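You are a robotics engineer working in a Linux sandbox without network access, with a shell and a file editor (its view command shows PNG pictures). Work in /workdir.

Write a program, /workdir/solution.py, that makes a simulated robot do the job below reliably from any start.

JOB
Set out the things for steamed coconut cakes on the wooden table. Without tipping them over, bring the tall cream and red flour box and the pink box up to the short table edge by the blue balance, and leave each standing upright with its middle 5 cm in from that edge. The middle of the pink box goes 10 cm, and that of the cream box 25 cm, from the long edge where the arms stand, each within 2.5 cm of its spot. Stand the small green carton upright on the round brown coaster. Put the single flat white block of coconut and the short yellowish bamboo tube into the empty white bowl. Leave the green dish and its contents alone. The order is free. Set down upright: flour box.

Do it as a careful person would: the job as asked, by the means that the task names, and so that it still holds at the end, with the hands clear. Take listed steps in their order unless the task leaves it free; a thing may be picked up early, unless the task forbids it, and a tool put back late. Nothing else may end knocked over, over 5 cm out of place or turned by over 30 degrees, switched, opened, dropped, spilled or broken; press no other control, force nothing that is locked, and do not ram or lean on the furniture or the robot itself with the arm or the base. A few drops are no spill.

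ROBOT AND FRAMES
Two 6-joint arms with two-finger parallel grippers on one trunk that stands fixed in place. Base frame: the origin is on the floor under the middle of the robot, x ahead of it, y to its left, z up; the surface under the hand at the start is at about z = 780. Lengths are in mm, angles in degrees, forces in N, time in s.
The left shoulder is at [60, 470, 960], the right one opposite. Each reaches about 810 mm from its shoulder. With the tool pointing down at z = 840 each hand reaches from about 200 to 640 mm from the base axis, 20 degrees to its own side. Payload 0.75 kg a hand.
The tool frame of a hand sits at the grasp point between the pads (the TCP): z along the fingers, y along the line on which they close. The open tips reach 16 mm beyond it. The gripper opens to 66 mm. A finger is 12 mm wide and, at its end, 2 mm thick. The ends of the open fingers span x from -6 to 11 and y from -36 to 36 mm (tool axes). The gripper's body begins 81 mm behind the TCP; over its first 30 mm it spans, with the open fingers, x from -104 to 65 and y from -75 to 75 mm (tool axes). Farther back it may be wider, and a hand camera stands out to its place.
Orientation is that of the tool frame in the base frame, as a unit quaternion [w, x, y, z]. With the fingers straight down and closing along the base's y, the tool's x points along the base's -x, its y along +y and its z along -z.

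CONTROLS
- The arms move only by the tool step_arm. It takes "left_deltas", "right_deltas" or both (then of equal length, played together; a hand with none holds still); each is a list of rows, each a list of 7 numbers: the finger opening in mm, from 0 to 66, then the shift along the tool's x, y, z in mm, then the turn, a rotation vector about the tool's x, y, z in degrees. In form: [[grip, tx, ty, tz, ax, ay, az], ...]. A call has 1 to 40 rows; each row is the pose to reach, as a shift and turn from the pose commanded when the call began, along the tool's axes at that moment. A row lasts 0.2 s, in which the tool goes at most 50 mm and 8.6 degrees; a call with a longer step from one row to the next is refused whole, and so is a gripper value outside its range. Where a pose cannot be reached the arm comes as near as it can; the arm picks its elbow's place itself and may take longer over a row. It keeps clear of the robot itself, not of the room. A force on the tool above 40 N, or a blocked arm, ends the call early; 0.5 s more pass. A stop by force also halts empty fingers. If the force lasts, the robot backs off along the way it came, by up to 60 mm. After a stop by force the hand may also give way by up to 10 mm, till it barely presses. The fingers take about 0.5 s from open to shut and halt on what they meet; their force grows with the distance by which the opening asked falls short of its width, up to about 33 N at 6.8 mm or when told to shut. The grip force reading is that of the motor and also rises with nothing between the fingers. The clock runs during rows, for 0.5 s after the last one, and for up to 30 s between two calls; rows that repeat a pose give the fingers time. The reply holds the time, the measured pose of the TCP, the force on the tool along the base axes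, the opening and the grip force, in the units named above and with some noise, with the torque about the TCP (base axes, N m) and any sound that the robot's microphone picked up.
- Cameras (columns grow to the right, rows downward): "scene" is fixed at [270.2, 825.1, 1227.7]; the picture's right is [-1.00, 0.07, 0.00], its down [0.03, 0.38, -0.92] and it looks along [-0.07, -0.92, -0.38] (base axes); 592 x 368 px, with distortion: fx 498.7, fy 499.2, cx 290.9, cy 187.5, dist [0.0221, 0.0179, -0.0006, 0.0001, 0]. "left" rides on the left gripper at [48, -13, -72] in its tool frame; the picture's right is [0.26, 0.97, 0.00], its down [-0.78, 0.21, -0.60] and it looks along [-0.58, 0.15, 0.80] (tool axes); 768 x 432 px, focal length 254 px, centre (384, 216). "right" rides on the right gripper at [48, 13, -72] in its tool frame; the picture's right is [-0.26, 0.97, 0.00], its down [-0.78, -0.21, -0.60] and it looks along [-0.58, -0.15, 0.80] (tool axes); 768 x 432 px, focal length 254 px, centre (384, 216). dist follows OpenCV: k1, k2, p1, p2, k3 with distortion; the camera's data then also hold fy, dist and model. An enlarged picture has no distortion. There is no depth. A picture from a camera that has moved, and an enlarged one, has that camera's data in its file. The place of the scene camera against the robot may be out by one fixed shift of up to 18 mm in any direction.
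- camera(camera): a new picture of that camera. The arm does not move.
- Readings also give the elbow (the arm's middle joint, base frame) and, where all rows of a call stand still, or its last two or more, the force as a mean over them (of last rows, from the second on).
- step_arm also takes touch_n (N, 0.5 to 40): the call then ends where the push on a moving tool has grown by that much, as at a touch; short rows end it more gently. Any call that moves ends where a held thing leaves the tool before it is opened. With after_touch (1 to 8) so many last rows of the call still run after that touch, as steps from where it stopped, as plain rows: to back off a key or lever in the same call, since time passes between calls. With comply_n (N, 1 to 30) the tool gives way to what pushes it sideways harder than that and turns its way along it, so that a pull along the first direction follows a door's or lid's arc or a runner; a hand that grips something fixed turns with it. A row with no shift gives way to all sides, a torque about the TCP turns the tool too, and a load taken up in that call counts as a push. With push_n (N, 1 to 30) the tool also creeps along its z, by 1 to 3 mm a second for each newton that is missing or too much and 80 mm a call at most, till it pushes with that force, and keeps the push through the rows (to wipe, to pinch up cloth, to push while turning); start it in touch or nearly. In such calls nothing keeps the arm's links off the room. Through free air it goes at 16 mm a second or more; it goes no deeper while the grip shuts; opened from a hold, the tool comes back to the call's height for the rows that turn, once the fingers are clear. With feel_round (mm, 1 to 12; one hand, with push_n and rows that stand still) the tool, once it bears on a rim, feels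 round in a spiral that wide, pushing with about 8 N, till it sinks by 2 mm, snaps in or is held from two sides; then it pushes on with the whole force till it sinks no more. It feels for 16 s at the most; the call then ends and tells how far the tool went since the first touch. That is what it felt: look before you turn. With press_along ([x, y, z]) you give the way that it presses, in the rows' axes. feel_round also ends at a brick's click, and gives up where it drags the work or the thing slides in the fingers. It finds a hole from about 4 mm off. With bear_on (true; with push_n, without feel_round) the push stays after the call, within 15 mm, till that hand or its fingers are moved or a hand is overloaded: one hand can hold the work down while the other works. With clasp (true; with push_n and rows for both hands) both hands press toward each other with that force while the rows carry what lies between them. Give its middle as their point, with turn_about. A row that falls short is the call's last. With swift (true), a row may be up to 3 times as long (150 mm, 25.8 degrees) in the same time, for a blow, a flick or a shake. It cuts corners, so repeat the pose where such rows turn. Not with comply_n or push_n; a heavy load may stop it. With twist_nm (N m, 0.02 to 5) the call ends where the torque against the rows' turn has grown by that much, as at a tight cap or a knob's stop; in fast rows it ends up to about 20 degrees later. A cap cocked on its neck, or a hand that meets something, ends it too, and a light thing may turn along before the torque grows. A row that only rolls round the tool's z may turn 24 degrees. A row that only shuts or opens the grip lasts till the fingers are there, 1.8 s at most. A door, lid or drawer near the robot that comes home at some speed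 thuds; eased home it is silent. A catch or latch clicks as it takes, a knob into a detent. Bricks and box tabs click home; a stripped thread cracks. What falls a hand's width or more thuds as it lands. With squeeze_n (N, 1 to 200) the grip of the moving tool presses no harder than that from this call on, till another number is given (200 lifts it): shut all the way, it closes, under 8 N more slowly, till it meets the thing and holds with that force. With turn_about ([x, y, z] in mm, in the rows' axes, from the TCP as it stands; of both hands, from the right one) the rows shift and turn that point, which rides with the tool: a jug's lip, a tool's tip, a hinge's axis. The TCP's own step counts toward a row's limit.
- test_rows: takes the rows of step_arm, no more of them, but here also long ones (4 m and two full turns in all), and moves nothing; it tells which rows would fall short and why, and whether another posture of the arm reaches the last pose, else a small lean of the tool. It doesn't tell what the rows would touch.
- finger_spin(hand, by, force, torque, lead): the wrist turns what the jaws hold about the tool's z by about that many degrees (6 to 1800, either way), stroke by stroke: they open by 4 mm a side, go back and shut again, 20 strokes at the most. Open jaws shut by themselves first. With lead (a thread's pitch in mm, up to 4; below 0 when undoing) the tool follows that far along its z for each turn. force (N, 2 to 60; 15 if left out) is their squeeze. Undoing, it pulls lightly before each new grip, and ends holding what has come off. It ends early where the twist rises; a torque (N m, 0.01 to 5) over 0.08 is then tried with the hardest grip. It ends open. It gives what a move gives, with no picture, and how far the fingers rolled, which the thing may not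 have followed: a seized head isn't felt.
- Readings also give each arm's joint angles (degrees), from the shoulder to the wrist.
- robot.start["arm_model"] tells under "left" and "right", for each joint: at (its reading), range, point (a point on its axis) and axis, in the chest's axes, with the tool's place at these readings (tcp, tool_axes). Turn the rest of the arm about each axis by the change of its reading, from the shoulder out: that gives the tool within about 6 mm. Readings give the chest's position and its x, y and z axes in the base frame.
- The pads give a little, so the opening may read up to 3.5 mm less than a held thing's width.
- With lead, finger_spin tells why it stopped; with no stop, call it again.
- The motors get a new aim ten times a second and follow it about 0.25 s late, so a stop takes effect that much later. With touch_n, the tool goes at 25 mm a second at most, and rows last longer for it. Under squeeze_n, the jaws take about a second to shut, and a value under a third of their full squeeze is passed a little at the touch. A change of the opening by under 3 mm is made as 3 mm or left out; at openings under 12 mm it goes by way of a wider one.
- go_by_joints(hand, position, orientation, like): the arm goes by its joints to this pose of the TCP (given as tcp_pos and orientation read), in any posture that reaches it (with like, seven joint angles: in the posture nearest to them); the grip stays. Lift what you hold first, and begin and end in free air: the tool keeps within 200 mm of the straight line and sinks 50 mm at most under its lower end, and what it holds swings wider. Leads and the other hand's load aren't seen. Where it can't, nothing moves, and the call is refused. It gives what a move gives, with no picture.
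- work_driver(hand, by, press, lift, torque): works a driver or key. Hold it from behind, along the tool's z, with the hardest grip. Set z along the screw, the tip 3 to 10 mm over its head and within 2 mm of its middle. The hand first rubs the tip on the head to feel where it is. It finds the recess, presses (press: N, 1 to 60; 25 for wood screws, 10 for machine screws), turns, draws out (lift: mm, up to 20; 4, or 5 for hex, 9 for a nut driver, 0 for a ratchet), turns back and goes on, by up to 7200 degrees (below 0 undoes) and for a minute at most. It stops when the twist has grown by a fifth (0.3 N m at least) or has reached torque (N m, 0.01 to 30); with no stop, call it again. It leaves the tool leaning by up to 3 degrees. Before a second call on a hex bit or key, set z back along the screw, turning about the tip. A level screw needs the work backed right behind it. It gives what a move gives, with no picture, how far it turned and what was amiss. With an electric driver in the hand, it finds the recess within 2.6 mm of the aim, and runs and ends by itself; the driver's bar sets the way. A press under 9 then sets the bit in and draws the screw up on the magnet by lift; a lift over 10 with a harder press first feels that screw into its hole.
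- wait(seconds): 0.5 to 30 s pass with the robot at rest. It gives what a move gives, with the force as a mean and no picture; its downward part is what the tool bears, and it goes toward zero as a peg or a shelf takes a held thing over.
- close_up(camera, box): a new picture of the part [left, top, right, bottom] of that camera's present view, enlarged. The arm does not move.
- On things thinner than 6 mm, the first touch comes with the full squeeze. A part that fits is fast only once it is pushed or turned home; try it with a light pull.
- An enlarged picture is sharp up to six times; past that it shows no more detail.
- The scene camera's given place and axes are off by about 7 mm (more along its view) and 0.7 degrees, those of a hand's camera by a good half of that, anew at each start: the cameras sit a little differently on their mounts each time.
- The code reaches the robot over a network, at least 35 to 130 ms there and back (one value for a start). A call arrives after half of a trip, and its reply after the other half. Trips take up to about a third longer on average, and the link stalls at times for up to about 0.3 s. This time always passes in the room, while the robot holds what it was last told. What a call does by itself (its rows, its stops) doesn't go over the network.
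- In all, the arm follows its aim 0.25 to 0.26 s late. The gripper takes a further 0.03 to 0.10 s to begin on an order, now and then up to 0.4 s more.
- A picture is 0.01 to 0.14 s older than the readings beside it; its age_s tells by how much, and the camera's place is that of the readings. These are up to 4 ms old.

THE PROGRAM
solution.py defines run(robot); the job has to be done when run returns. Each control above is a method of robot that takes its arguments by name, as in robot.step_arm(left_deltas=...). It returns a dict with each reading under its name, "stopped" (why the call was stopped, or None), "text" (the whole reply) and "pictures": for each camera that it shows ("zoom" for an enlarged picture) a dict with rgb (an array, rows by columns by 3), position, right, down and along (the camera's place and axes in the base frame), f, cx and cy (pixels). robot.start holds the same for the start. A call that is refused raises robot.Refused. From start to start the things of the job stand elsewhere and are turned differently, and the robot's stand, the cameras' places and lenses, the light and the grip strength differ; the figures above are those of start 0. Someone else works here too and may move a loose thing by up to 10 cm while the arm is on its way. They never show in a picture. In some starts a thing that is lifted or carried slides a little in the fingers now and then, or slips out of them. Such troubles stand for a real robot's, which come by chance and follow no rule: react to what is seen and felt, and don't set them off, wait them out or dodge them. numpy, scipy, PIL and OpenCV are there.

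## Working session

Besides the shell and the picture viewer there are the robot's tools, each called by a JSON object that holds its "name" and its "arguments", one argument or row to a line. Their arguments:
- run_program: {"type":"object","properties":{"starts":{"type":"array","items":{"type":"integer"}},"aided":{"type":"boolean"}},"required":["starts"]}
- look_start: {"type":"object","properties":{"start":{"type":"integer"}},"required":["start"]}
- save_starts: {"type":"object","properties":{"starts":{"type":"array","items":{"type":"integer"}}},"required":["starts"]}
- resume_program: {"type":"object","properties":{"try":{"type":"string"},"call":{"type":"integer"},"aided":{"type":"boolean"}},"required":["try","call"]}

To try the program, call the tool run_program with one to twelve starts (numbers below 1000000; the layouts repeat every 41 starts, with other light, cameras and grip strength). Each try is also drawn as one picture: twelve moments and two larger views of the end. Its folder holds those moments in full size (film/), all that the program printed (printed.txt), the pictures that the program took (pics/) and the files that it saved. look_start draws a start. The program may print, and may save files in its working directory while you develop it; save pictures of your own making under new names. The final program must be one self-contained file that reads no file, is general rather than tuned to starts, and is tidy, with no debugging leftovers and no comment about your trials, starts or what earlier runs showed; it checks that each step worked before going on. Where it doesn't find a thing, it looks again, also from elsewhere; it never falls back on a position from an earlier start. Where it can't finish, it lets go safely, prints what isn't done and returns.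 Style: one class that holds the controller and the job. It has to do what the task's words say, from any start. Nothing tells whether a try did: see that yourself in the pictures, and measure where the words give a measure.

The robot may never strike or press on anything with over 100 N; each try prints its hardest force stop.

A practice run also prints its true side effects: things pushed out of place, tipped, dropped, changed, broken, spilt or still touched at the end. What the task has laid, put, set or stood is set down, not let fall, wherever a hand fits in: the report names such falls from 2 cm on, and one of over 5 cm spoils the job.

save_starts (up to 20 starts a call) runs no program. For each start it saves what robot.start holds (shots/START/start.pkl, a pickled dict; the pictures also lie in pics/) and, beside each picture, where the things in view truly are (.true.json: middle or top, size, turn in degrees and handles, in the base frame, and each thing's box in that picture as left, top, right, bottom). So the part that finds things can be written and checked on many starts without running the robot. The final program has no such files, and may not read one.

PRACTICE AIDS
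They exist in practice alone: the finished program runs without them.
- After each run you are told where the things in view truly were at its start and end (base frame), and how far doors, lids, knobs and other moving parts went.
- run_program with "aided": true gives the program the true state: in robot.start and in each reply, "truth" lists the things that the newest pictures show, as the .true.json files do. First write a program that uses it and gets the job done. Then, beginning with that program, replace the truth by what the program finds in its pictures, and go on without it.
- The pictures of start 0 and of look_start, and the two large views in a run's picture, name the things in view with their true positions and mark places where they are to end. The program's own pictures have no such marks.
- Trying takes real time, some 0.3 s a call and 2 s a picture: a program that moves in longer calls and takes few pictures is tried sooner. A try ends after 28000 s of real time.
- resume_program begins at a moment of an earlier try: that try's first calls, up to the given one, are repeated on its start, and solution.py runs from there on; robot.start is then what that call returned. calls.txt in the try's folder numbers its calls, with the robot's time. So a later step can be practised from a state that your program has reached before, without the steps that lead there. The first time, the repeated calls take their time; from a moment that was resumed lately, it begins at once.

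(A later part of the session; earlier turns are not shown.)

```bash
cd /workdir && cat src/e_act.py
```

```text
    # ------------------------------------------------------------ moving

    @staticmethod
    def lag(arm, joints):
        """How far the command has to lead each joint, going by the way in which that has last moved."""
        place, axes = forward(arm, joints)
        reach = norm((place - axes[:, 2] * arm.links[2] / 2 - arm.shoulder)[:2])
        return FRICTION * arm.drift + np.eye(6)[1] * reach * (SHOULDER_FRICTION * arm.drift[1] - SHOULDER_SAG)

    def drive(self, arm, poses):
        """A row for each pose. What the lag of the joints leaves unexplained is taken out in the next call."""
        last, commands = arm.joints, []
        for joints in self.joints_for(arm, np.atleast_2d(poses))[0]:
            arm.drift, last = np.clip(arm.drift + (joints - last) / 0.15, -1, 1), joints
            commands.append(joints + self.lag(arm, joints) + arm.bias)
        self.send(arm, commands)
        arm.bias += 0.8 * (last - arm.joints)

    def send(self, arm, commands, **options):
        """Move through these commands to the joints, with more rows where a step would be too long."""
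        commands = np.array([arm.command, *commands])
        places, axes = forward(arm, commands)
        turns = turn_of(axes[1:] @ axes[:-1].transpose(0, 2, 1))
        counts = np.maximum(norm(np.diff(places, axis=0)) / 46, norm(turns) / 8).astype(int) + 1
        steps = [np.linspace(one, two, count + 1)[1:] for one, two, count in zip(commands, commands[1:], counts)]
        places, axes = forward(arm, np.vstack([commands[:1], *steps]))
        rows = np.c_[np.full(len(places), arm.grip), (places - places[0]) @ axes[0], turn_of(axes[0].T @ axes)][1:]
        reply = self.robot.step_arm(**{arm.name + '_deltas': rows.tolist()}, **options)
        self.read(arm, reply)
        cut_short = reply['stopped'] or 'out of reach' in reply['text']
        arm.command = arm.joints if cut_short else commands[-1]
        if arm.held and not self.grips(arm, arm.held):
            raise RuntimeError(f'the {arm.held.name} has slipped out')
        if cut_short:
            raise RuntimeError(f'the {arm.name} arm has stopped: {reply["stopped"] or "out of reach"}')

    @staticmethod
    def grips(arm, held):
        return bool(held) and arm.opening > held.width - 12

    @staticmethod
    def spaced(corners, step):
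        """Poses along a path, at most a step in mm or a fifth of it in degrees apart."""
        moves = np.diff(corners, axis=0)
        marks = np.r_[0, np.cumsum(np.maximum(norm(moves[:, :3]), 5 * norm(moves[:, 3:])) + 1e-6)]
        stops = np.linspace(0, marks[-1], int(np.ceil(marks[-1] / step)) + 1)[1:]
        return np.array([np.interp(stops, marks, column) for column in np.transpose(corners)]).T

    def follow(self, arm, corners, step=30):
        poses = self.spaced([self.pose(arm), *corners], step)
        for part in np.array_split(poses, len(poses) // 25 + 1):
            self.drive(arm, part)

    def reach(self, arm, pose, step=15, tolerance=2.5):
        """Go straight to a pose and take out what is left of the lag."""
        for _ in range(3):
            self.follow(arm, [pose], step)
            miss = norm(self.pose(arm)[:3] - pose[:3])
            if miss < tolerance or miss > 22:
                break
        if miss > 10:
            raise RuntimeError(f'the {arm.name} hand is held up')

    def set_grip(self, arm, opening, **options):
        arm.grip = opening
        self.send(arm, [arm.command] * 2, **options)

    def clear_route(self, arm, goal):
        for _ in range(3):
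            cost, corners = self.route(arm, self.pose(arm), goal, arm.held)
            if np.isfinite(cost):
                return corners
        raise RuntimeError(f'there is no clear way for the {arm.name} hand')

    def move(self, arm, goal):
        self.follow(arm, self.clear_route(arm, goal))

    def travel(self, arm, goal, watch):
        """Go by a clear route, with a look now and then. Tells whether all things stayed where they were."""
        step, count = (16, 5) if arm.held else (30, 6)
        poses = self.spaced(self.clear_route(arm, goal), step)
        for part in np.array_split(poses, int(np.ceil(len(poses) / count))):
            self.follow(arm, part, step + 2)
            if self.look(arm, watch):
                return False
        return True

    def make_way(self, working=None):
        """Send the hands that are not needed home."""
        for arm in self.arms:
            if arm is not working and norm(self.pose(arm) - arm.home) > 30:
                self.move(arm, arm.home)

    # ------------------------------------------------------------ handling

    def grasp_now(self, way):
        """The planned grasp on the thing as it is estimated now."""
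        (place, axes), (former, former_axes) = self.where(way.name), way.start
        turn = 0 if looks_round(way.name, axes) else wrapped(turn_of(axes @ former_axes.T)[2], 180)
        return np.r_[place + turned(UP * turn) @ (way.grasp[:3] - former), way.grasp[3] + turn, way.grasp[4]]

    def pick(self, way):
        arm, name = way.arm, way.name
        self.make_way(arm)
        steady = self.travel(arm, self.backed(way.grasp, way.way_in + 40), name)
        if steady:
            self.reach(arm, self.backed(self.grasp_now(way), way.way_in + 4), tolerance=5)
        if not steady or self.look(arm, name):
            raise RuntimeError('something has been moved')
        grasp = self.grasp_now(way)
        _, across, along = frames(grasp)[1].T
        for remaining in np.linspace(4, -2, 4) + way.way_in:
            miss = self.pose(arm) - grasp
            if abs(miss[:3] @ across) + abs(miss[3]) / 3 < min(2.5, (OPEN - way.width) / 5 + 0.5):
                break
            self.drive(arm, self.backed(grasp, remaining))
        arm.way_out = way.way_in + 40
        for remaining in (way.way_in - 18, 0):
            bias = arm.bias.copy()
            self.follow(arm, [self.backed(grasp, remaining)], 8)
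            if (grasp - self.pose(arm))[:3] @ along > remaining + 7:
                arm.bias = bias
                raise RuntimeError(f'a finger has landed on the {name}')
        height = self.pose(arm)[2]
        if height > grasp[2] + 2:
            arm.bias = (arm.bias + bias) / 2
            self.drive(arm, grasp)
            if self.pose(arm)[2] > height - 0.5:    # the tips may be on the table, so they must not press
                arm.bias = bias
                self.drive(arm, self.pose(arm))
        self.set_grip(arm, 0, squeeze_n=SQUEEZE[name])
        if arm.opening > way.width + 4:             # the tips may be dragging on the table
            self.drive(arm, self.pose(arm) + [0, 0, 3, 0, 0])
            self.set_grip(arm, 0)
        if not -9 < arm.opening - way.width < 4:
            self.set_grip(arm, OPEN)
            raise RuntimeError(f'the fingers have missed the {name}')
        pose, (place, axes) = self.pose(arm), self.where(name)
        arm.held = self.hold(way, *self.in_hand(pose, place + across * ((pose[:3] - place) @ across),
                                                turned(UP * (pose[3] - grasp[3])) @ axes))

    def lift(self, arm):
        """Raise the held thing to its travelling height, if it hangs lower."""
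        place, axes = self.where(arm.held.name)
        missing = TABLE_Z + CARRY + half_height(arm.held.name, axes) - place[2]
        if missing > 6:
            self.reach(arm, self.pose(arm) + [0, 0, missing, 0, 0], 8, tolerance=6)

    def put_now(self, way):
        """The pose that sets the held thing level on its spot, as both are estimated now."""
        arm, held = way.arm, way.arm.held
        if way.base and not self.known(way.base):
            raise RuntimeError(f'the {way.base} is no longer at its place')
        tool_axes = frames(way.put)[1]
        swing = levelling(tool_axes @ held.axes) @ tool_axes[:, 1]
        changes = grid([0], [0], [0], [0] if way.base == 'table' else np.arange(-90, 91, 15), (-swing, -swing / 2, 0))
        puts = way.put + changes
        for put in puts:
            tool_axes = frames(put)[1]
            spot = self.goal(way.name, tool_axes @ held.axes)[0] if way.base else way.spot
            put[:3] = spot - tool_axes @ held.place
        costs = self.pose_costs(arm, puts, way.way_in, held.width + 14, (way.name,), way.rise, leeway=6)
        costs += abs(changes[:, 3]) / 5 + abs(changes[:, 4] + swing)
        costs[self.strain(arm, puts, held.width, (way.name, way.base), held)[1] < -4] = np.inf
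        if not np.isfinite(costs.min()):
            raise RuntimeError(f'the {way.name} cannot be set down as planned')
        way.put = puts[costs.argmin()]
        return way.put

    def lower(self, arm, put):
        """Go down in small steps till the held thing bears on its support or slides up the pads, and ease off."""
        if self.pose(arm)[2] > put[2] + 30:
            self.follow(arm, [put + [0, 0, 24, 0, 0]], 12)
        stalls, unpressed = 0, (arm.command, arm.bias.copy())
        while stalls < 2 and arm.push < 20 and self.pose(arm)[2] > max(put[2] - 10, TABLE_Z + 19):
            height = self.pose(arm)[2]
            if not stalls:
                unpressed = arm.command, arm.bias.copy()
            self.drive(arm, np.r_[put[:2], height - 5, put[3:]])
            stalls = stalls + 1 + (height < put[2] + 3) if height - self.pose(arm)[2] < 2.4 else 0
        command, arm.bias = unpressed
        self.send(arm, [command])

    def let_go(self, arm):
        """Enter the held thing below the hand and open the fingers."""
        held, (place, axes) = arm.held, self.where(arm.held.name)
        axes = turned(levelling(axes)) @ axes
        arm.held = None
        self.enter(held.name, np.r_[place[:2], self.support(held.name, place) + half_height(held.name, axes)], axes)
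        arm.way_out += 35 * self.things[held.name].in_bowl
        if self.grips(arm, held):
            self.set_grip(arm, min(OPEN, held.width + 16))
        else:
            self.things[held.name].lost = True
            self.fallen.add(held.name)

    def draw_back(self, arm, name):
        """Leave a thing along the fingers, or straight up where that is much the freer way."""
        pose, distances = self.pose(arm), np.linspace(0, arm.way_out, 5)[1:]
        paths = np.array([self.backed(np.tile(pose, (4, 1)), distances), pose + np.outer(distances, [0, 0, 1, 0, 0])])
        costs = self.strain(arm, paths.reshape(-1, 5), arm.opening, (name,))[0].reshape(2, -1).max(1)
        arm.way_out = 0
        self.follow(arm, [paths[np.argmin(costs + [0, 5]), -1]], 12)
        self.set_grip(arm, OPEN)

    def place(self, way):
        arm, name, first = way.arm, way.name, way.arm.held
        for _ in range(10):
            if norm(arm.held.place - first.place) > 12 and self.regrips[name] < 3 and self.free_below(way):
                self.regrips[name] += 1
                raise RuntimeError(f'the {name} has slid in the fingers')
            self.lift(arm)
            if not self.look(arm) and self.travel(arm, self.above(way, self.put_now(way)), way.base):
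                break
        else:
            raise RuntimeError('things keep moving')
        put = self.put_now(way)
        self.reach(arm, self.above(way, put), tolerance=4)
        self.lower(arm, put)
        self.let_go(arm)
        self.placings[name] += bool(way.base)
        self.draw_back(arm, name)
        self.look(arm, name)
        if self.things[name].in_bowl:
            _, place, axes = self.search([arm.view], name, self.where(name)[1], nearby=True)
            self.things[name].lost = self.agreement([arm.view], name, place, axes, tinted=False)[1] < 0.45

    def put_aside(self, way):
        """Set the held thing down where it came from, or on a free spot close by."""
        arm, pose, place = way.arm, self.pose(way.arm), self.where(way.name)[0]
        spots = np.r_[[way.start[0]], self.free_spots(way.name, 80)]
        puts = pose + np.c_[spots - place, np.zeros((len(spots), 2))]
        best = np.argmin(self.strain(arm, puts, arm.held.width, (way.name,), arm.held)[0] + norm(spots - place) / 30)
        way.base, way.spot, way.put, way.rise = None, spots[best], puts[best], CARRY
        self.place(way)

    def straight_down(self, arm):
        """The pose that sets the held thing on what is below it."""
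        place, axes = self.where(arm.held.name)
        drop = place[2] - half_height(arm.held.name, axes) - self.support(arm.held.name, place)
        return self.pose(arm) - [0, 0, drop, 0, 0]

    def free_below(self, way):
        """Whether the held thing can be set down, and taken again, where it hangs now."""
        arm, put, skip = way.arm, self.straight_down(way.arm)[None], (way.name,)
        return (self.strain(arm, put, way.width, skip, arm.held)[1][0] > 5
                and np.isfinite(self.pose_costs(arm, put, way.way_in, OPEN, skip)[0]))

    def attempt(self, step, *arguments):
        """Run a step and tell whether it worked."""
        try:
            step(*arguments)
            return True
        except (RuntimeError, ValueError, self.robot.Refused) as trouble:
            print(f'Trouble: {trouble}.')
            return False

    def bring(self, way):
        """Carry out one move. Whatever happens, it ends with the hand empty and drawn back."""
        arm = way.arm
        if not self.attempt(self.pick, way):
            self.misses[way.name][arm.name] += 1
        elif self.attempt(self.place, way):
            return
        if self.grips(arm, arm.held) and not self.free_below(way):
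            self.attempt(self.put_aside, way)
        if self.grips(arm, arm.held):
            self.attempt(self.lower, arm, self.straight_down(arm))
        if arm.held:
            self.attempt(self.let_go, arm)
        if arm.way_out:
            self.attempt(self.draw_back, arm, way.name)
            self.look(arm, way.name)

    # ------------------------------------------------------------ the job

    def survey(self):
        views = []
        for arm in self.arms[::-1]:
            self.follow(arm, [arm.home])
        for arm in self.arms:
            for pose in SURVEY[arm.name]:
                self.follow(arm, [pose])
                views.append(self.snap(arm))
        self.map_table(views)
        for name in KINDS:
            if name not in self.things:
                self.attempt(self.look_for, name, views)

    def trace(self, name):
        """Seek a thing round its place, then all over the table. One let go over the bowl and not found is inside."""
        former = self.things.get(name)
        over_bowl = former and (former.in_bowl or self.over_base(name, self.where(name)[0], 'bowl', 80))
        if self.look_for(name) or not former:
            return
        if over_bowl and 'bowl' in self.things:
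            self.enter_in_bowl(name)
        else:
            del self.things[name]
            self.fallen |= {name} & POSTURES.keys()
            self.look_for(name)

    def inspect(self):
        """Look at the things of the job once more, each from where it shows."""
        names = [name for name in ('pink box', 'flour box', 'carton', 'bowl') if self.known(name)]
        for _ in range(3):
            places = np.array([self.where(name)[0] + UP * KINDS[name].size[2] / 2 for name in names])
            if names:
                view = self.look_at(places, np.ones(len(names)))
                names = [name for name in names
                         if self.known(name) and self.agreement([view], name, *self.where(name))[0] < 0.4]

    def is_done(self, name):
        if not (self.known(name) and self.known(BASES[name])):
            return False
        place, axes = self.where(name)
        if BASES[name] == 'bowl':
            return self.things[name].in_bowl
        allowed = min(10 + 4 * self.placings[name], 18) - 4 * (name == 'carton')
        return axes[2, 2] > 0.95 and norm((place - self.goal(name, axes)[0])[:2]) < allowed

    def undone(self):
        return [name for name in BASES if not self.is_done(name)]

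    def set_out(self):
        """Move one thing after another, till a fresh look finds nothing left that can be done."""
        idle = 0
        for _ in range(30):
            for name in [name for name, thing in self.things.items() if thing.lost]:
                self.attempt(self.trace, name)
            way = self.choose([name for name in self.undone() if self.known(name) and self.known(BASES[name])
                               and sum(self.misses[name].values()) < 7])
            if way:
                self.bring(way)
                idle = 0
            elif idle > bool(self.undone()):
                return
            else:
                idle += 1
                self.attempt(self.inspect)
                for name in ('bowl', 'coaster', *BASES):
                    if name not in self.things:
                        self.attempt(self.trace, name)

    def work(self):
        for _ in range(2):
            if self.attempt(self.survey) and self.known('table'):
                self.attempt(self.set_out)
                break
        self.attempt(self.make_way)
        print('Not in place: ' + ', '.join(self.undone()) + '.' if self.undone() else 'All is set out.')


def run(robot):
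    CakeTable(robot).work()
```

```bash
cd /workdir && cat src/c_see.py
```

```text
# ---------------------------------------------------------------- the job

# Standard deviations for the filter.
ARM_DOUBT = np.array([0.8, 0.7, 0.7, 3, 3, 3, 7, 5, 4, 1, 1, 1])  # joint offsets, shift of the foot, turn of the tool
TIP_DOUBT = 4.0                                                   # what these add up to at the fingertips
VIEW_DOUBT = np.array([1.2, 1.2, 1.2, 0.3, 0.3, 0.3])             # what they leave open in one picture
RESTING = np.array([6, 6, 0.3, 0.2, 0.2, 6])                      # a thing just found on a level support

FRICTION = np.array([0.15, 0.25, 0.38, 0.1, 0.22, 0.1])           # how far each joint trails its command
SHOULDER_FRICTION, SHOULDER_SAG = 0.0019, 0.0035                  # and the shoulder, for each mm of reach
SURVEY = {'left': [(350, 80, 1100, -35, 15), (250, 70, 1110, -15, -2), (300, 270, 1130, -15, 22),
                   (230, 340, 1120, 0, -3)],
          'right': [(340, -130, 1110, 15, 20), (250, -130, 1120, 15, -2), (340, -320, 1140, 15, 20),
                    (230, -360, 1130, 5, -6)]}
CARRY = 24.0                                                      # things travel this far above the table
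RISE = {'carton': CARRY + 6, 'coconut': 95, 'tube': 80}           # and end their way this far above their goal
SKIRTS = {'coconut': 18, 'tube': 8}                               # room below them, should they swing or slide
EASY_REACH = 545                                                  # beyond this the wrist is held less well
MARGINS = 2, -3                                                   # round the hand's model, as a rule and at need
PINCHES = (36, 0), (22, 0), (30, 8)                               # how far below the top and short of the middle
BOX_SPOTS = {'pink box': (100, 50), 'flour box': (250, 50)}       # from the table's corner
BASES = {'pink box': 'table', 'flour box': 'table', 'carton': 'coaster', 'coconut': 'bowl', 'tube': 'bowl'}
SQUEEZE = {'pink box': 14, 'flour box': 16, 'carton': 14, 'coconut': 11, 'tube': 11}   # in N; gentle on card and food


class CakeTable:
    """Controller and job. A step that fails raises RuntimeError, and the job plans anew from what it sees."""

    def __init__(self, robot):
        self.robot = robot
        self.random = np.random.default_rng(0)
        self.things = {}
        self.fallen = set()
        self.slots = {name: slice(24 + 6 * i, 30 + 6 * i) for i, name in enumerate(KINDS)}
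        self.state = np.zeros(24 + 6 * len(KINDS))
        self.prior = self.state.copy()
        self.covariance = np.diag(np.r_[ARM_DOUBT, ARM_DOUBT, np.tile(RESTING, len(KINDS))] ** 2)
        self.false_alarms = dict.fromkeys(KINDS, 0)
        self.placings = dict.fromkeys(BASES, 0)
        self.detours = dict.fromkeys(BASES, 0)
        self.regrips = dict.fromkeys(BASES, 0)
        self.misses = {name: {'left': 0, 'right': 0} for name in BASES}
        self.least_margin = MARGINS[0]
        self.arms = [self.new_arm('left', 0), self.new_arm('right', 12)]

    def new_arm(self, name, slot):
        start = self.robot.start
        model = start['arm_model'][name]
        points = np.array(model['point'] + [model['tcp']]) + start['chest position']
        arm = Record(name=name, slot=slice(slot, slot + 12), shoulder=points[1], drift=np.zeros(6), held=None,
                     links=norm(np.diff(points[1::2], axis=0)), residual=np.zeros(6), grip=OPEN, wood=None, way_out=0,
                     home=np.array(SURVEY[name][-1], float))
        self.read(arm, start)
        arm.command, arm.bias = arm.joints, -self.lag(arm, arm.joints)
        place, axes = forward(arm, arm.joints)
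        picture = start['pictures'][name]
        arm.mount = arm.stated_mount = ((picture['position'] - place) @ axes,
                                        axes.T @ np.transpose([picture[k] for k in ('right', 'down', 'along')]))
        slopes = self.tool_slopes(arm, arm.joints)[:3] / TIP_DOUBT
        self.covariance[arm.slot, arm.slot] = np.linalg.inv(np.diag(ARM_DOUBT ** -2) + slopes.T @ slopes)
        return arm

    @staticmethod
    def read(arm, reply):
        w, x, y, z = reply[arm.name + '_orientation']
        axes = Rotation.from_quat([x, y, z, w]).as_matrix()
        arm.joints = inverse(arm, np.array(reply[arm.name + '_tcp_pos']), axes)[0]
        arm.opening, arm.push = reply[arm.name + '_gripper_width'], reply[arm.name + '_force'][2]

    # ------------------------------------------------------------ estimates

    def tool(self, arm, joints, residual=np.zeros(6), change=0):
        """Where the tool truly is at these joint readings."""
        error = self.state[arm.slot] + change
        place, axes = forward(arm, joints + error[..., :6])
        return place + error[..., 6:9] + residual[:3], turned(residual[3:]) @ axes @ turned(error[..., 9:])

    def tool_slopes(self, arm, joints):
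        """How the tool shifts and turns with each of the arm's errors."""
        places, axes = self.tool(arm, joints, change=np.r_[np.zeros((1, 12)), np.eye(12) / 100])
        return np.c_[places[1:] - places[0], turn_of(axes[1:] @ axes[0].T)].T * 100

    def joints_for(self, arm, poses):
        """The joint readings at which the tool truly has these poses, with the places of elbow and wrist."""
        error, (place, axes) = self.state[arm.slot], frames(poses)
        joints, elbow, wrist = inverse(arm, place - error[6:9] - arm.residual[:3],
                                       turned(-arm.residual[3:]) @ axes @ turned(-error[9:]))
        return joints - error[:6], elbow, wrist

    def pose(self, arm):
        pose = pose_of(*self.tool(arm, arm.joints, arm.residual))
        pose[3] = arm.joints[0] + wrapped(pose[3] - arm.joints[0])
        return pose

    def where(self, name):
        """The middle and the axes of a thing."""
        for arm in self.arms:
            if arm.held and arm.held.name == name:
                place, axes = self.tool(arm, arm.joints, arm.residual)
                return place + axes @ arm.held.place, axes @ arm.held.axes
        thing, change = self.things[name], self.state[self.slots[name]]
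        return thing.place + change[:3], turned(change[3:]) @ thing.axes

    def enter(self, name, place, axes):
        """Start the estimate of a thing afresh."""
        slot = self.slots[name]
        self.fallen.discard(name)
        self.things[name] = Record(place=np.array(place, float), axes=axes, lost=False,
                                   in_bowl=self.over_base(name, place, 'bowl', 65))
        self.state[slot] = self.prior[slot] = self.covariance[slot] = self.covariance[:, slot] = 0
        self.covariance[slot, slot] = np.diag(RESTING ** 2)

    def known(self, name):
        return name in self.things and not self.things[name].lost

    def settled(self):
        """The things that stand free at a known place."""
        held = [arm.held.name for arm in self.arms if arm.held]
        return [name for name, thing in self.things.items() if not (thing.lost or thing.in_bowl or name in held)]

    def over_base(self, name, places, base, radius):
        """Whether the thing belongs on or in this base and would be over it at these places."""
        belongs = BASES.get(name) == base and base in self.things
        return belongs and norm((places - self.where(base)[0])[..., :2]) < radius

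    def support(self, name, places):
        """The height of what a thing would stand on at these places."""
        floor = BOWL_FLOOR + sum(KINDS['coconut'].size[2] for other, thing in self.things.items()
                                 if thing.in_bowl and other != name)
        return (TABLE_Z + KINDS['coaster'].size[2] * self.over_base(name, places, 'coaster', 42)
                + floor * self.over_base(name, places, 'bowl', 45))

    # ------------------------------------------------------------ seeing

    def aim(self, view):
        """Put a view's camera where the present estimate has it."""
        view.tool, axes = self.tool(view.arm, view.joints, view.error)
        view.eye, view.axes = view.tool + axes @ view.arm.mount[0], axes @ view.arm.mount[1]
        return axes

    def mask_fingers(self, view):
        axes = self.aim(view)
        view.own = np.min([depth_map(view, finger.whole, view.tool + axes[:, 1] * side * view.arm.opening / 2, axes)
                           for side, finger in FINGERS.items()], 0)

    def snap(self, arm):
        """A new picture, with the parts of it that the fingers hide."""
        self.read(arm, self.robot.wait(seconds=0.5))
        view = prepared(self.robot.camera(camera=arm.name)['pictures'][arm.name])
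        view.arm, view.joints, view.error, view.lines, view.depths = arm, arm.joints, np.zeros(6), None, {}
        self.mask_fingers(view)
        if arm.wood is not None:
            view.colours = colours(view, arm.wood)
        arm.view = view
        return view

    def cover(self, view, name):
        """The depth map of all that may hide this thing."""
        maps, inside = [view.own], name in self.fallen or name in self.things and self.things[name].in_bowl
        for other, thing in self.things.items():
            if other not in (name, 'table') and not thing.lost:
                (place, axes), hollow = self.where(other), inside and other == 'bowl'
                key = other, hollow
                if key not in view.depths or norm(view.depths[key][0] - place + view.eye) > 2:
                    view.depths[key] = place - view.eye, depth_map(view, KINDS[other].coarse, place, axes, hollow)
                maps.append(view.depths[key][1])
        return np.min(maps, 0)

    def adjust(self, views, blurs, final=False):
        """Fit arms and things to the edges in the views. A final fit becomes the prior of later ones."""
        count = len(self.state)
        total = information = np.diag(np.r_[np.ones(count), np.tile(VIEW_DOUBT, len(views))] ** -2)
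        information[:count, :count] = np.linalg.inv(self.covariance)
        for blur in blurs:
            terms = [(np.zeros((1, len(information))), [0], [1], [0])]
            for i, view in enumerate(views):
                self.aim(view)
                moves = np.zeros((6, len(information)))
                moves[:, view.arm.slot] = self.tool_slopes(view.arm, view.joints)
                moves[:, count + 6 * i:count + 6 * i + 6] = np.eye(6)
                if view.lines:
                    normals = view.lines[0] @ view.axes.T
                    nearest = np.eye(3)[abs(normals).argmin(1)]
                    terms.append((np.cross(normals, nearest) @ moves[3:], -np.degrees((normals * nearest).sum(1)),
                                  np.full(len(normals), 0.35 + 0.1 * blur), view.lines[1] / 4))
                for name in self.settled():
                    place, axes = self.where(name)
                    line = outline(view, KINDS[name].fine, place, axes, self.cover(view, name))
                    if line.weight.any():
                        points, gradient, *rest = edge_terms(view, line, blur)
                        slopes = -np.c_[gradient, np.radians(np.cross(points - view.tool, gradient))] @ moves
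                        slopes[:, self.slots[name]] = np.c_[gradient, np.radians(np.cross(points - place, gradient))]
                        terms.append((slopes, *rest))
            pull = np.r_[self.prior - self.state, -np.ravel([view.error for view in views])]
            step, total = robust_step(*map(np.concatenate, zip(*terms)), information, pull)
            self.state += step[:count]
            for view, change in zip(views, step[count:].reshape(-1, 6)):
                view.error += change
                self.aim(view)
        if final:
            self.prior, self.covariance = self.state.copy(), np.linalg.inv(total)[:count, :count]

    def agreement(self, views, name, place, axes, tinted=True):
        """How much of a thing at this place the views would show in all, and how well they agree with it."""
        shown, fit = np.array([likeness(view, KINDS[name], KINDS[name].fine, place, axes, self.cover(view, name),
                                        1.2, tinted) for view in views]).T
        return shown.sum(), shown @ fit / shown.sum()

    def region(self, name):
        """A grid of the places where a thing may be."""
        low, high = {'table': ((100, -650), (400, -150)), 'steamer': ((550, -450), (950, 250))}.get(
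            name, ((180, -520), (780, 600)))
        if name in self.things:
            low, high = self.where(name)[0][:2] + [[-130], [135]]
        return grid(np.arange(low[0], high[0], 10), np.arange(low[1], high[1], 10), [TABLE_Z])

    def search(self, views, name, axes, nearby=False):
        """The score, place and axes with which a thing in this posture agrees best with the views."""
        kind, places, half = KINDS[name], self.region(name), half_height(name, axes)
        covers, spins = [self.cover(view, name) for view in views], not looks_round(name, axes)

        def scores(places, yaw, slack):
            places[:, 2] = self.support(name, places) + half
            return sum(shown * (fit - 0.3) for shown, fit in (
                likeness(view, kind, kind.coarse, places, turned(UP * yaw) @ axes, cover, slack)
                for view, cover in zip(views, covers)))

        def refined(place, yaw, step):
            near = place + grid(*[np.arange(-3, 4) * step] * 2, [0])
            yaws = yaw + np.arange(-2, 3) * 1.5 * step if spins else [0]
            score = np.array([scores(near, yaw, 0.4 + 0.6 * step) for yaw in yaws])
            turn, spot = np.unravel_index(score.argmax(), score.shape)
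            return score.max(), near[spot], yaws[turn]

        if nearby:
            found = [refined(self.where(name)[0], 0, 2)]
        else:
            if kind.colour not in (None, 'wood'):
                votes = sum(colour_votes(view, kind, places, axes, cover) for view, cover in zip(views, covers))
                places = places[np.argsort(-votes)[:300 if spins else 1500]]
            yaws = np.arange(0, 180, 15) if spins else [0]
            score, found = np.array([scores(places, yaw, 5) for yaw in yaws]), []
            for _ in range(4):
                turn, spot = np.unravel_index(score.argmax(), score.shape)
                found.append(refined(places[spot], yaws[turn], 3))
                score[:, norm(places - places[spot]) < 15] = -np.inf
        score, place, yaw = refined(*max(found, key=lambda entry: entry[0])[1:], 0.8)
        return score, place, turned(UP * yaw) @ axes

    def shows_tube_in_bowl(self, view):
        """Whether yellow shows in the bowl's mouth. So the tube is found there however it leans."""
        seen = (self.where('bowl')[0] + BOWL_MOUTH - view.eye) @ view.axes
        yellow = view.colours['yellow'][indices(view, pixels(view, seen))]
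        return (yellow & self.in_sight(view, seen, self.cover(view, 'tube') + 6)).mean() > 0.03

    def enter_in_bowl(self, name):
        self.enter(name, self.goal(name, STANDING)[0], STANDING)

    def find(self, views, name, least=0.52):
        """Enter a thing where the views show it, if they do. One that has fallen may be lying."""
        former, fallen = self.things.get(name), name in self.fallen
        if name == 'tube' and (former or fallen) and self.known('bowl') and any(map(self.shows_tube_in_bowl, views)):
            self.enter_in_bowl(name)
            return True
        postures = POSTURES[name] if fallen else [former.axes if former else STANDING]
        _, place, axes = max((self.search(views, name, axes) for axes in postures), key=lambda entry: entry[0])
        if fallen and former and abs(axes[2, 2]) < 0.5 and axes[:, 2] @ (place - former.place) < 0:
            axes = turned(180 * UP) @ axes      # its top points away from where it stood
        shown, fit = self.agreement(views, name, place, axes, not (former and self.over_base(name, place, 'bowl', 45)))
        if shown > min(0.9, 0.2 + 0.25 * len(views)) and fit > least:
            self.enter(name, place, axes)
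            return True
        return False

    def calibrate(self, arm, views):
        """The camera's mount, a first estimate of the arm's error from the room's square lines, and wood's tint."""
        arm.mount = camera_mount(self.robot.start['pictures'][arm.name], views, *arm.stated_mount, arm.opening)
        turns = grid(*[np.arange(-10, 10.5, 1.0)] * 3)
        score, axes = 0, turned(turns).astype(np.float32)
        for view in views:
            self.mask_fingers(view)
            view.lines = straight_lines(view)
            normals = (view.lines[0] @ arm.mount[1].T).astype(np.float32)
            miss = abs((self.aim(view).astype(np.float32) @ axes) @ normals.T).min(1)
            score = score + np.exp(-0.5 * (miss / 0.018) ** 2) @ view.lines[1]
        self.state[arm.slot][9:] = turns[(score * np.exp(-(turns ** 2).sum(1) / 800)).argmax()]
        tints = np.vstack([view.tint[::CELL, ::CELL][view.own == FAR] for view in views])
        arm.wood = np.median(tints[(tints[:, 0] > 0.15) & (tints[:, 1] < -0.25)], 0)
        for view in views:
            view.colours = colours(view, arm.wood)

    def map_table(self, views):
        for arm in self.arms:
            self.calibrate(arm, [view for view in views if view.arm is arm])
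        self.adjust(views, (8, 8, 5, 3, 2))
        for least in (0.52, 0.4, 0.52):
            for name in KINDS:
                if name not in self.things and self.find(views, name, least):
                    self.adjust(views, (3, 1.5))
            for name in self.settled():
                if self.agreement(views, name, *self.where(name))[1] < 0.52:
                    del self.things[name]
        self.adjust(views, (1.5, 0.8, 0.5, 0.5), final=True)

    def recheck(self, view, name, wanted):
        """Seek a thing that a view does not show well at its place: first close by, then farther off."""
        shown, fit = self.agreement([view], name, *self.where(name), tinted=False)
        if shown > 0.25 and fit < wanted:
            _, place, axes = self.search([view], name, self.where(name)[1], nearby=True)
            better = self.agreement([view], name, place, axes, tinted=False)[1]
            if better > max(0.6, fit + 0.12):
                self.enter(name, place, axes)
            if better < 0.75 and not self.find([view], name, max(0.55, better + 0.15)):
                self.things[name].lost = better < 0.45 and shown > 0.25 * (1 + self.false_alarms[name])

    def recheck_hold(self, view):
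        """Fit the held thing anew, as it may have slid down or swung a little between the pads."""
        held, tool_axes = view.arm.held, self.aim(view)
        kind, across = KINDS[held.name], tool_axes[:, 1]
        place, axes = tool_axes @ held.place, tool_axes @ held.axes
        before = likeness(view, kind, kind.fine, view.tool + place, axes, view.own, 1.5, False)[1]
        for step, heights in ((2.5, np.arange(-16, 1)), (1, np.arange(-2, 3))) if before < 0.9 else ():
            shifts = grid((-2, 0, 2), (-1.5, 0, 1.5), step * heights) @ [np.cross(across, UP), across, UP]
            options = []
            for swing in np.arange(-3, 4) * step:
                places, swung = turned(across * swing) @ place + shifts, turned(across * swing) @ axes
                shown, fit = likeness(view, kind, kind.fine, view.tool + places, swung, view.own, 0.6 * step, False)
                score = shown * (fit - 0.3) - (abs(swing) + norm(shifts * [1, 1, 0.1])) / 200
                options.append((score.max(), places[score.argmax()], swung))
            _, place, axes = max(options, key=lambda option: option[0])
        after = likeness(view, kind, kind.fine, view.tool + place, axes, view.own, 1.5, False)[1]
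        if after > max(0.55, before + (0.35 if held.name == 'coconut' else 0.1)):
            view.arm.held = self.hold(held, place @ tool_axes, tool_axes.T @ axes)

    def look(self, arm, watch=None):
        """Take a picture and bring the estimates up to date. Tells which things are not where they were."""
        view = self.snap(arm)
        standing = [name for name in self.settled() if name not in FIXED]
        before = {name: self.where(name) for name in standing}
        if arm.held:
            before[arm.held.name] = self.where(arm.held.name)
            self.recheck_hold(view)
        if watch in standing:
            slot = self.slots[watch]
            self.covariance[slot, slot] += np.diag((RESTING * [0.4, 0.4, 0, 0, 0, 0.4]) ** 2)
        self.adjust([view], (2.5, 1.5))
        complete = all(map(self.known, self.things))    # a lost thing may be hiding others
        for name in standing:
            if complete or name == watch:
                self.recheck(view, name, 0.85 if name == watch else 0.6)
        self.adjust([view], (2, 1, 0.5, 0.5), final=True)
        arm.residual = view.error
        moved = [name for name, (place, axes) in before.items() if self.things[name].lost
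                 or norm(self.where(name)[0] - place) > (8 if name in BASES else 12)
                 or not looks_round(name, axes) and abs(self.where(name)[1][:, 1] @ axes[:, 1]) < 0.985]
        for thing in self.things.values():
            thing.lost |= thing.in_bowl and 'bowl' in moved
        return moved

    def viewpoint(self, arm, places, worth):
        """The pose from which a hand sees the most of these places past its fingers, and how much that is."""
        reach = 480 if 'steamer' in self.things else 370
        poses = self.random.uniform((220, -480, 1040, -70, -10), (reach, 480, 1150, 70, 40), (500, 5))
        poses = poses[self.strain(arm, poses, OPEN)[0] < 1]
        tool, axes = frames(poses)
        seen = (places - (tool + axes @ arm.mount[0])[:, None]) @ (axes @ arm.mount[1])
        gain = (self.in_sight(arm.view, seen, arm.view.own) * np.minimum(1, 400 / norm(seen)) ** 2) @ worth
        return gain.max(), poses[gain.argmax()]

    @staticmethod
    def in_sight(view, seen, cover):
        spots = pixels(view, seen)
        row, column = indices(view, spots)
        return ((spots > 15) & (spots < view.limit - 15)).all(-1) & (cover[row // CELL, column // CELL] > seen[..., 2])

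    def unseen(self, views, name, places):
        """For each place, a worth that shrinks with each view that has shown it."""
        return 0.25 ** sum((self.in_sight(view, (places - view.eye) @ view.axes, self.cover(view, name))
                            for view in views), np.zeros(len(places)))

    def look_at(self, places, worth):
        """Take a picture from where either hand sees these places best."""
        _, pose, arm = max(((*self.viewpoint(arm, places, worth), arm) for arm in self.arms), key=lambda v: v[0])
        self.make_way(arm)
        self.move(arm, pose)
        self.look(arm)
        return arm.view

    def look_for(self, name, views=()):
        """Look from one place after another, at what has been seen least, till the thing turns up."""
        views, places = list(views), self.region(name)[::7] + UP * KINDS[name].size[2] / 2
        former = self.where(name)[0] if name in self.things else None
        for _ in range(4):
            views.append(self.look_at(places, self.unseen(views, name, places)))
            if self.find(views, name):
                self.false_alarms[name] += former is not None and norm(self.where(name)[0] - former) < 8
                return True
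        return False
```

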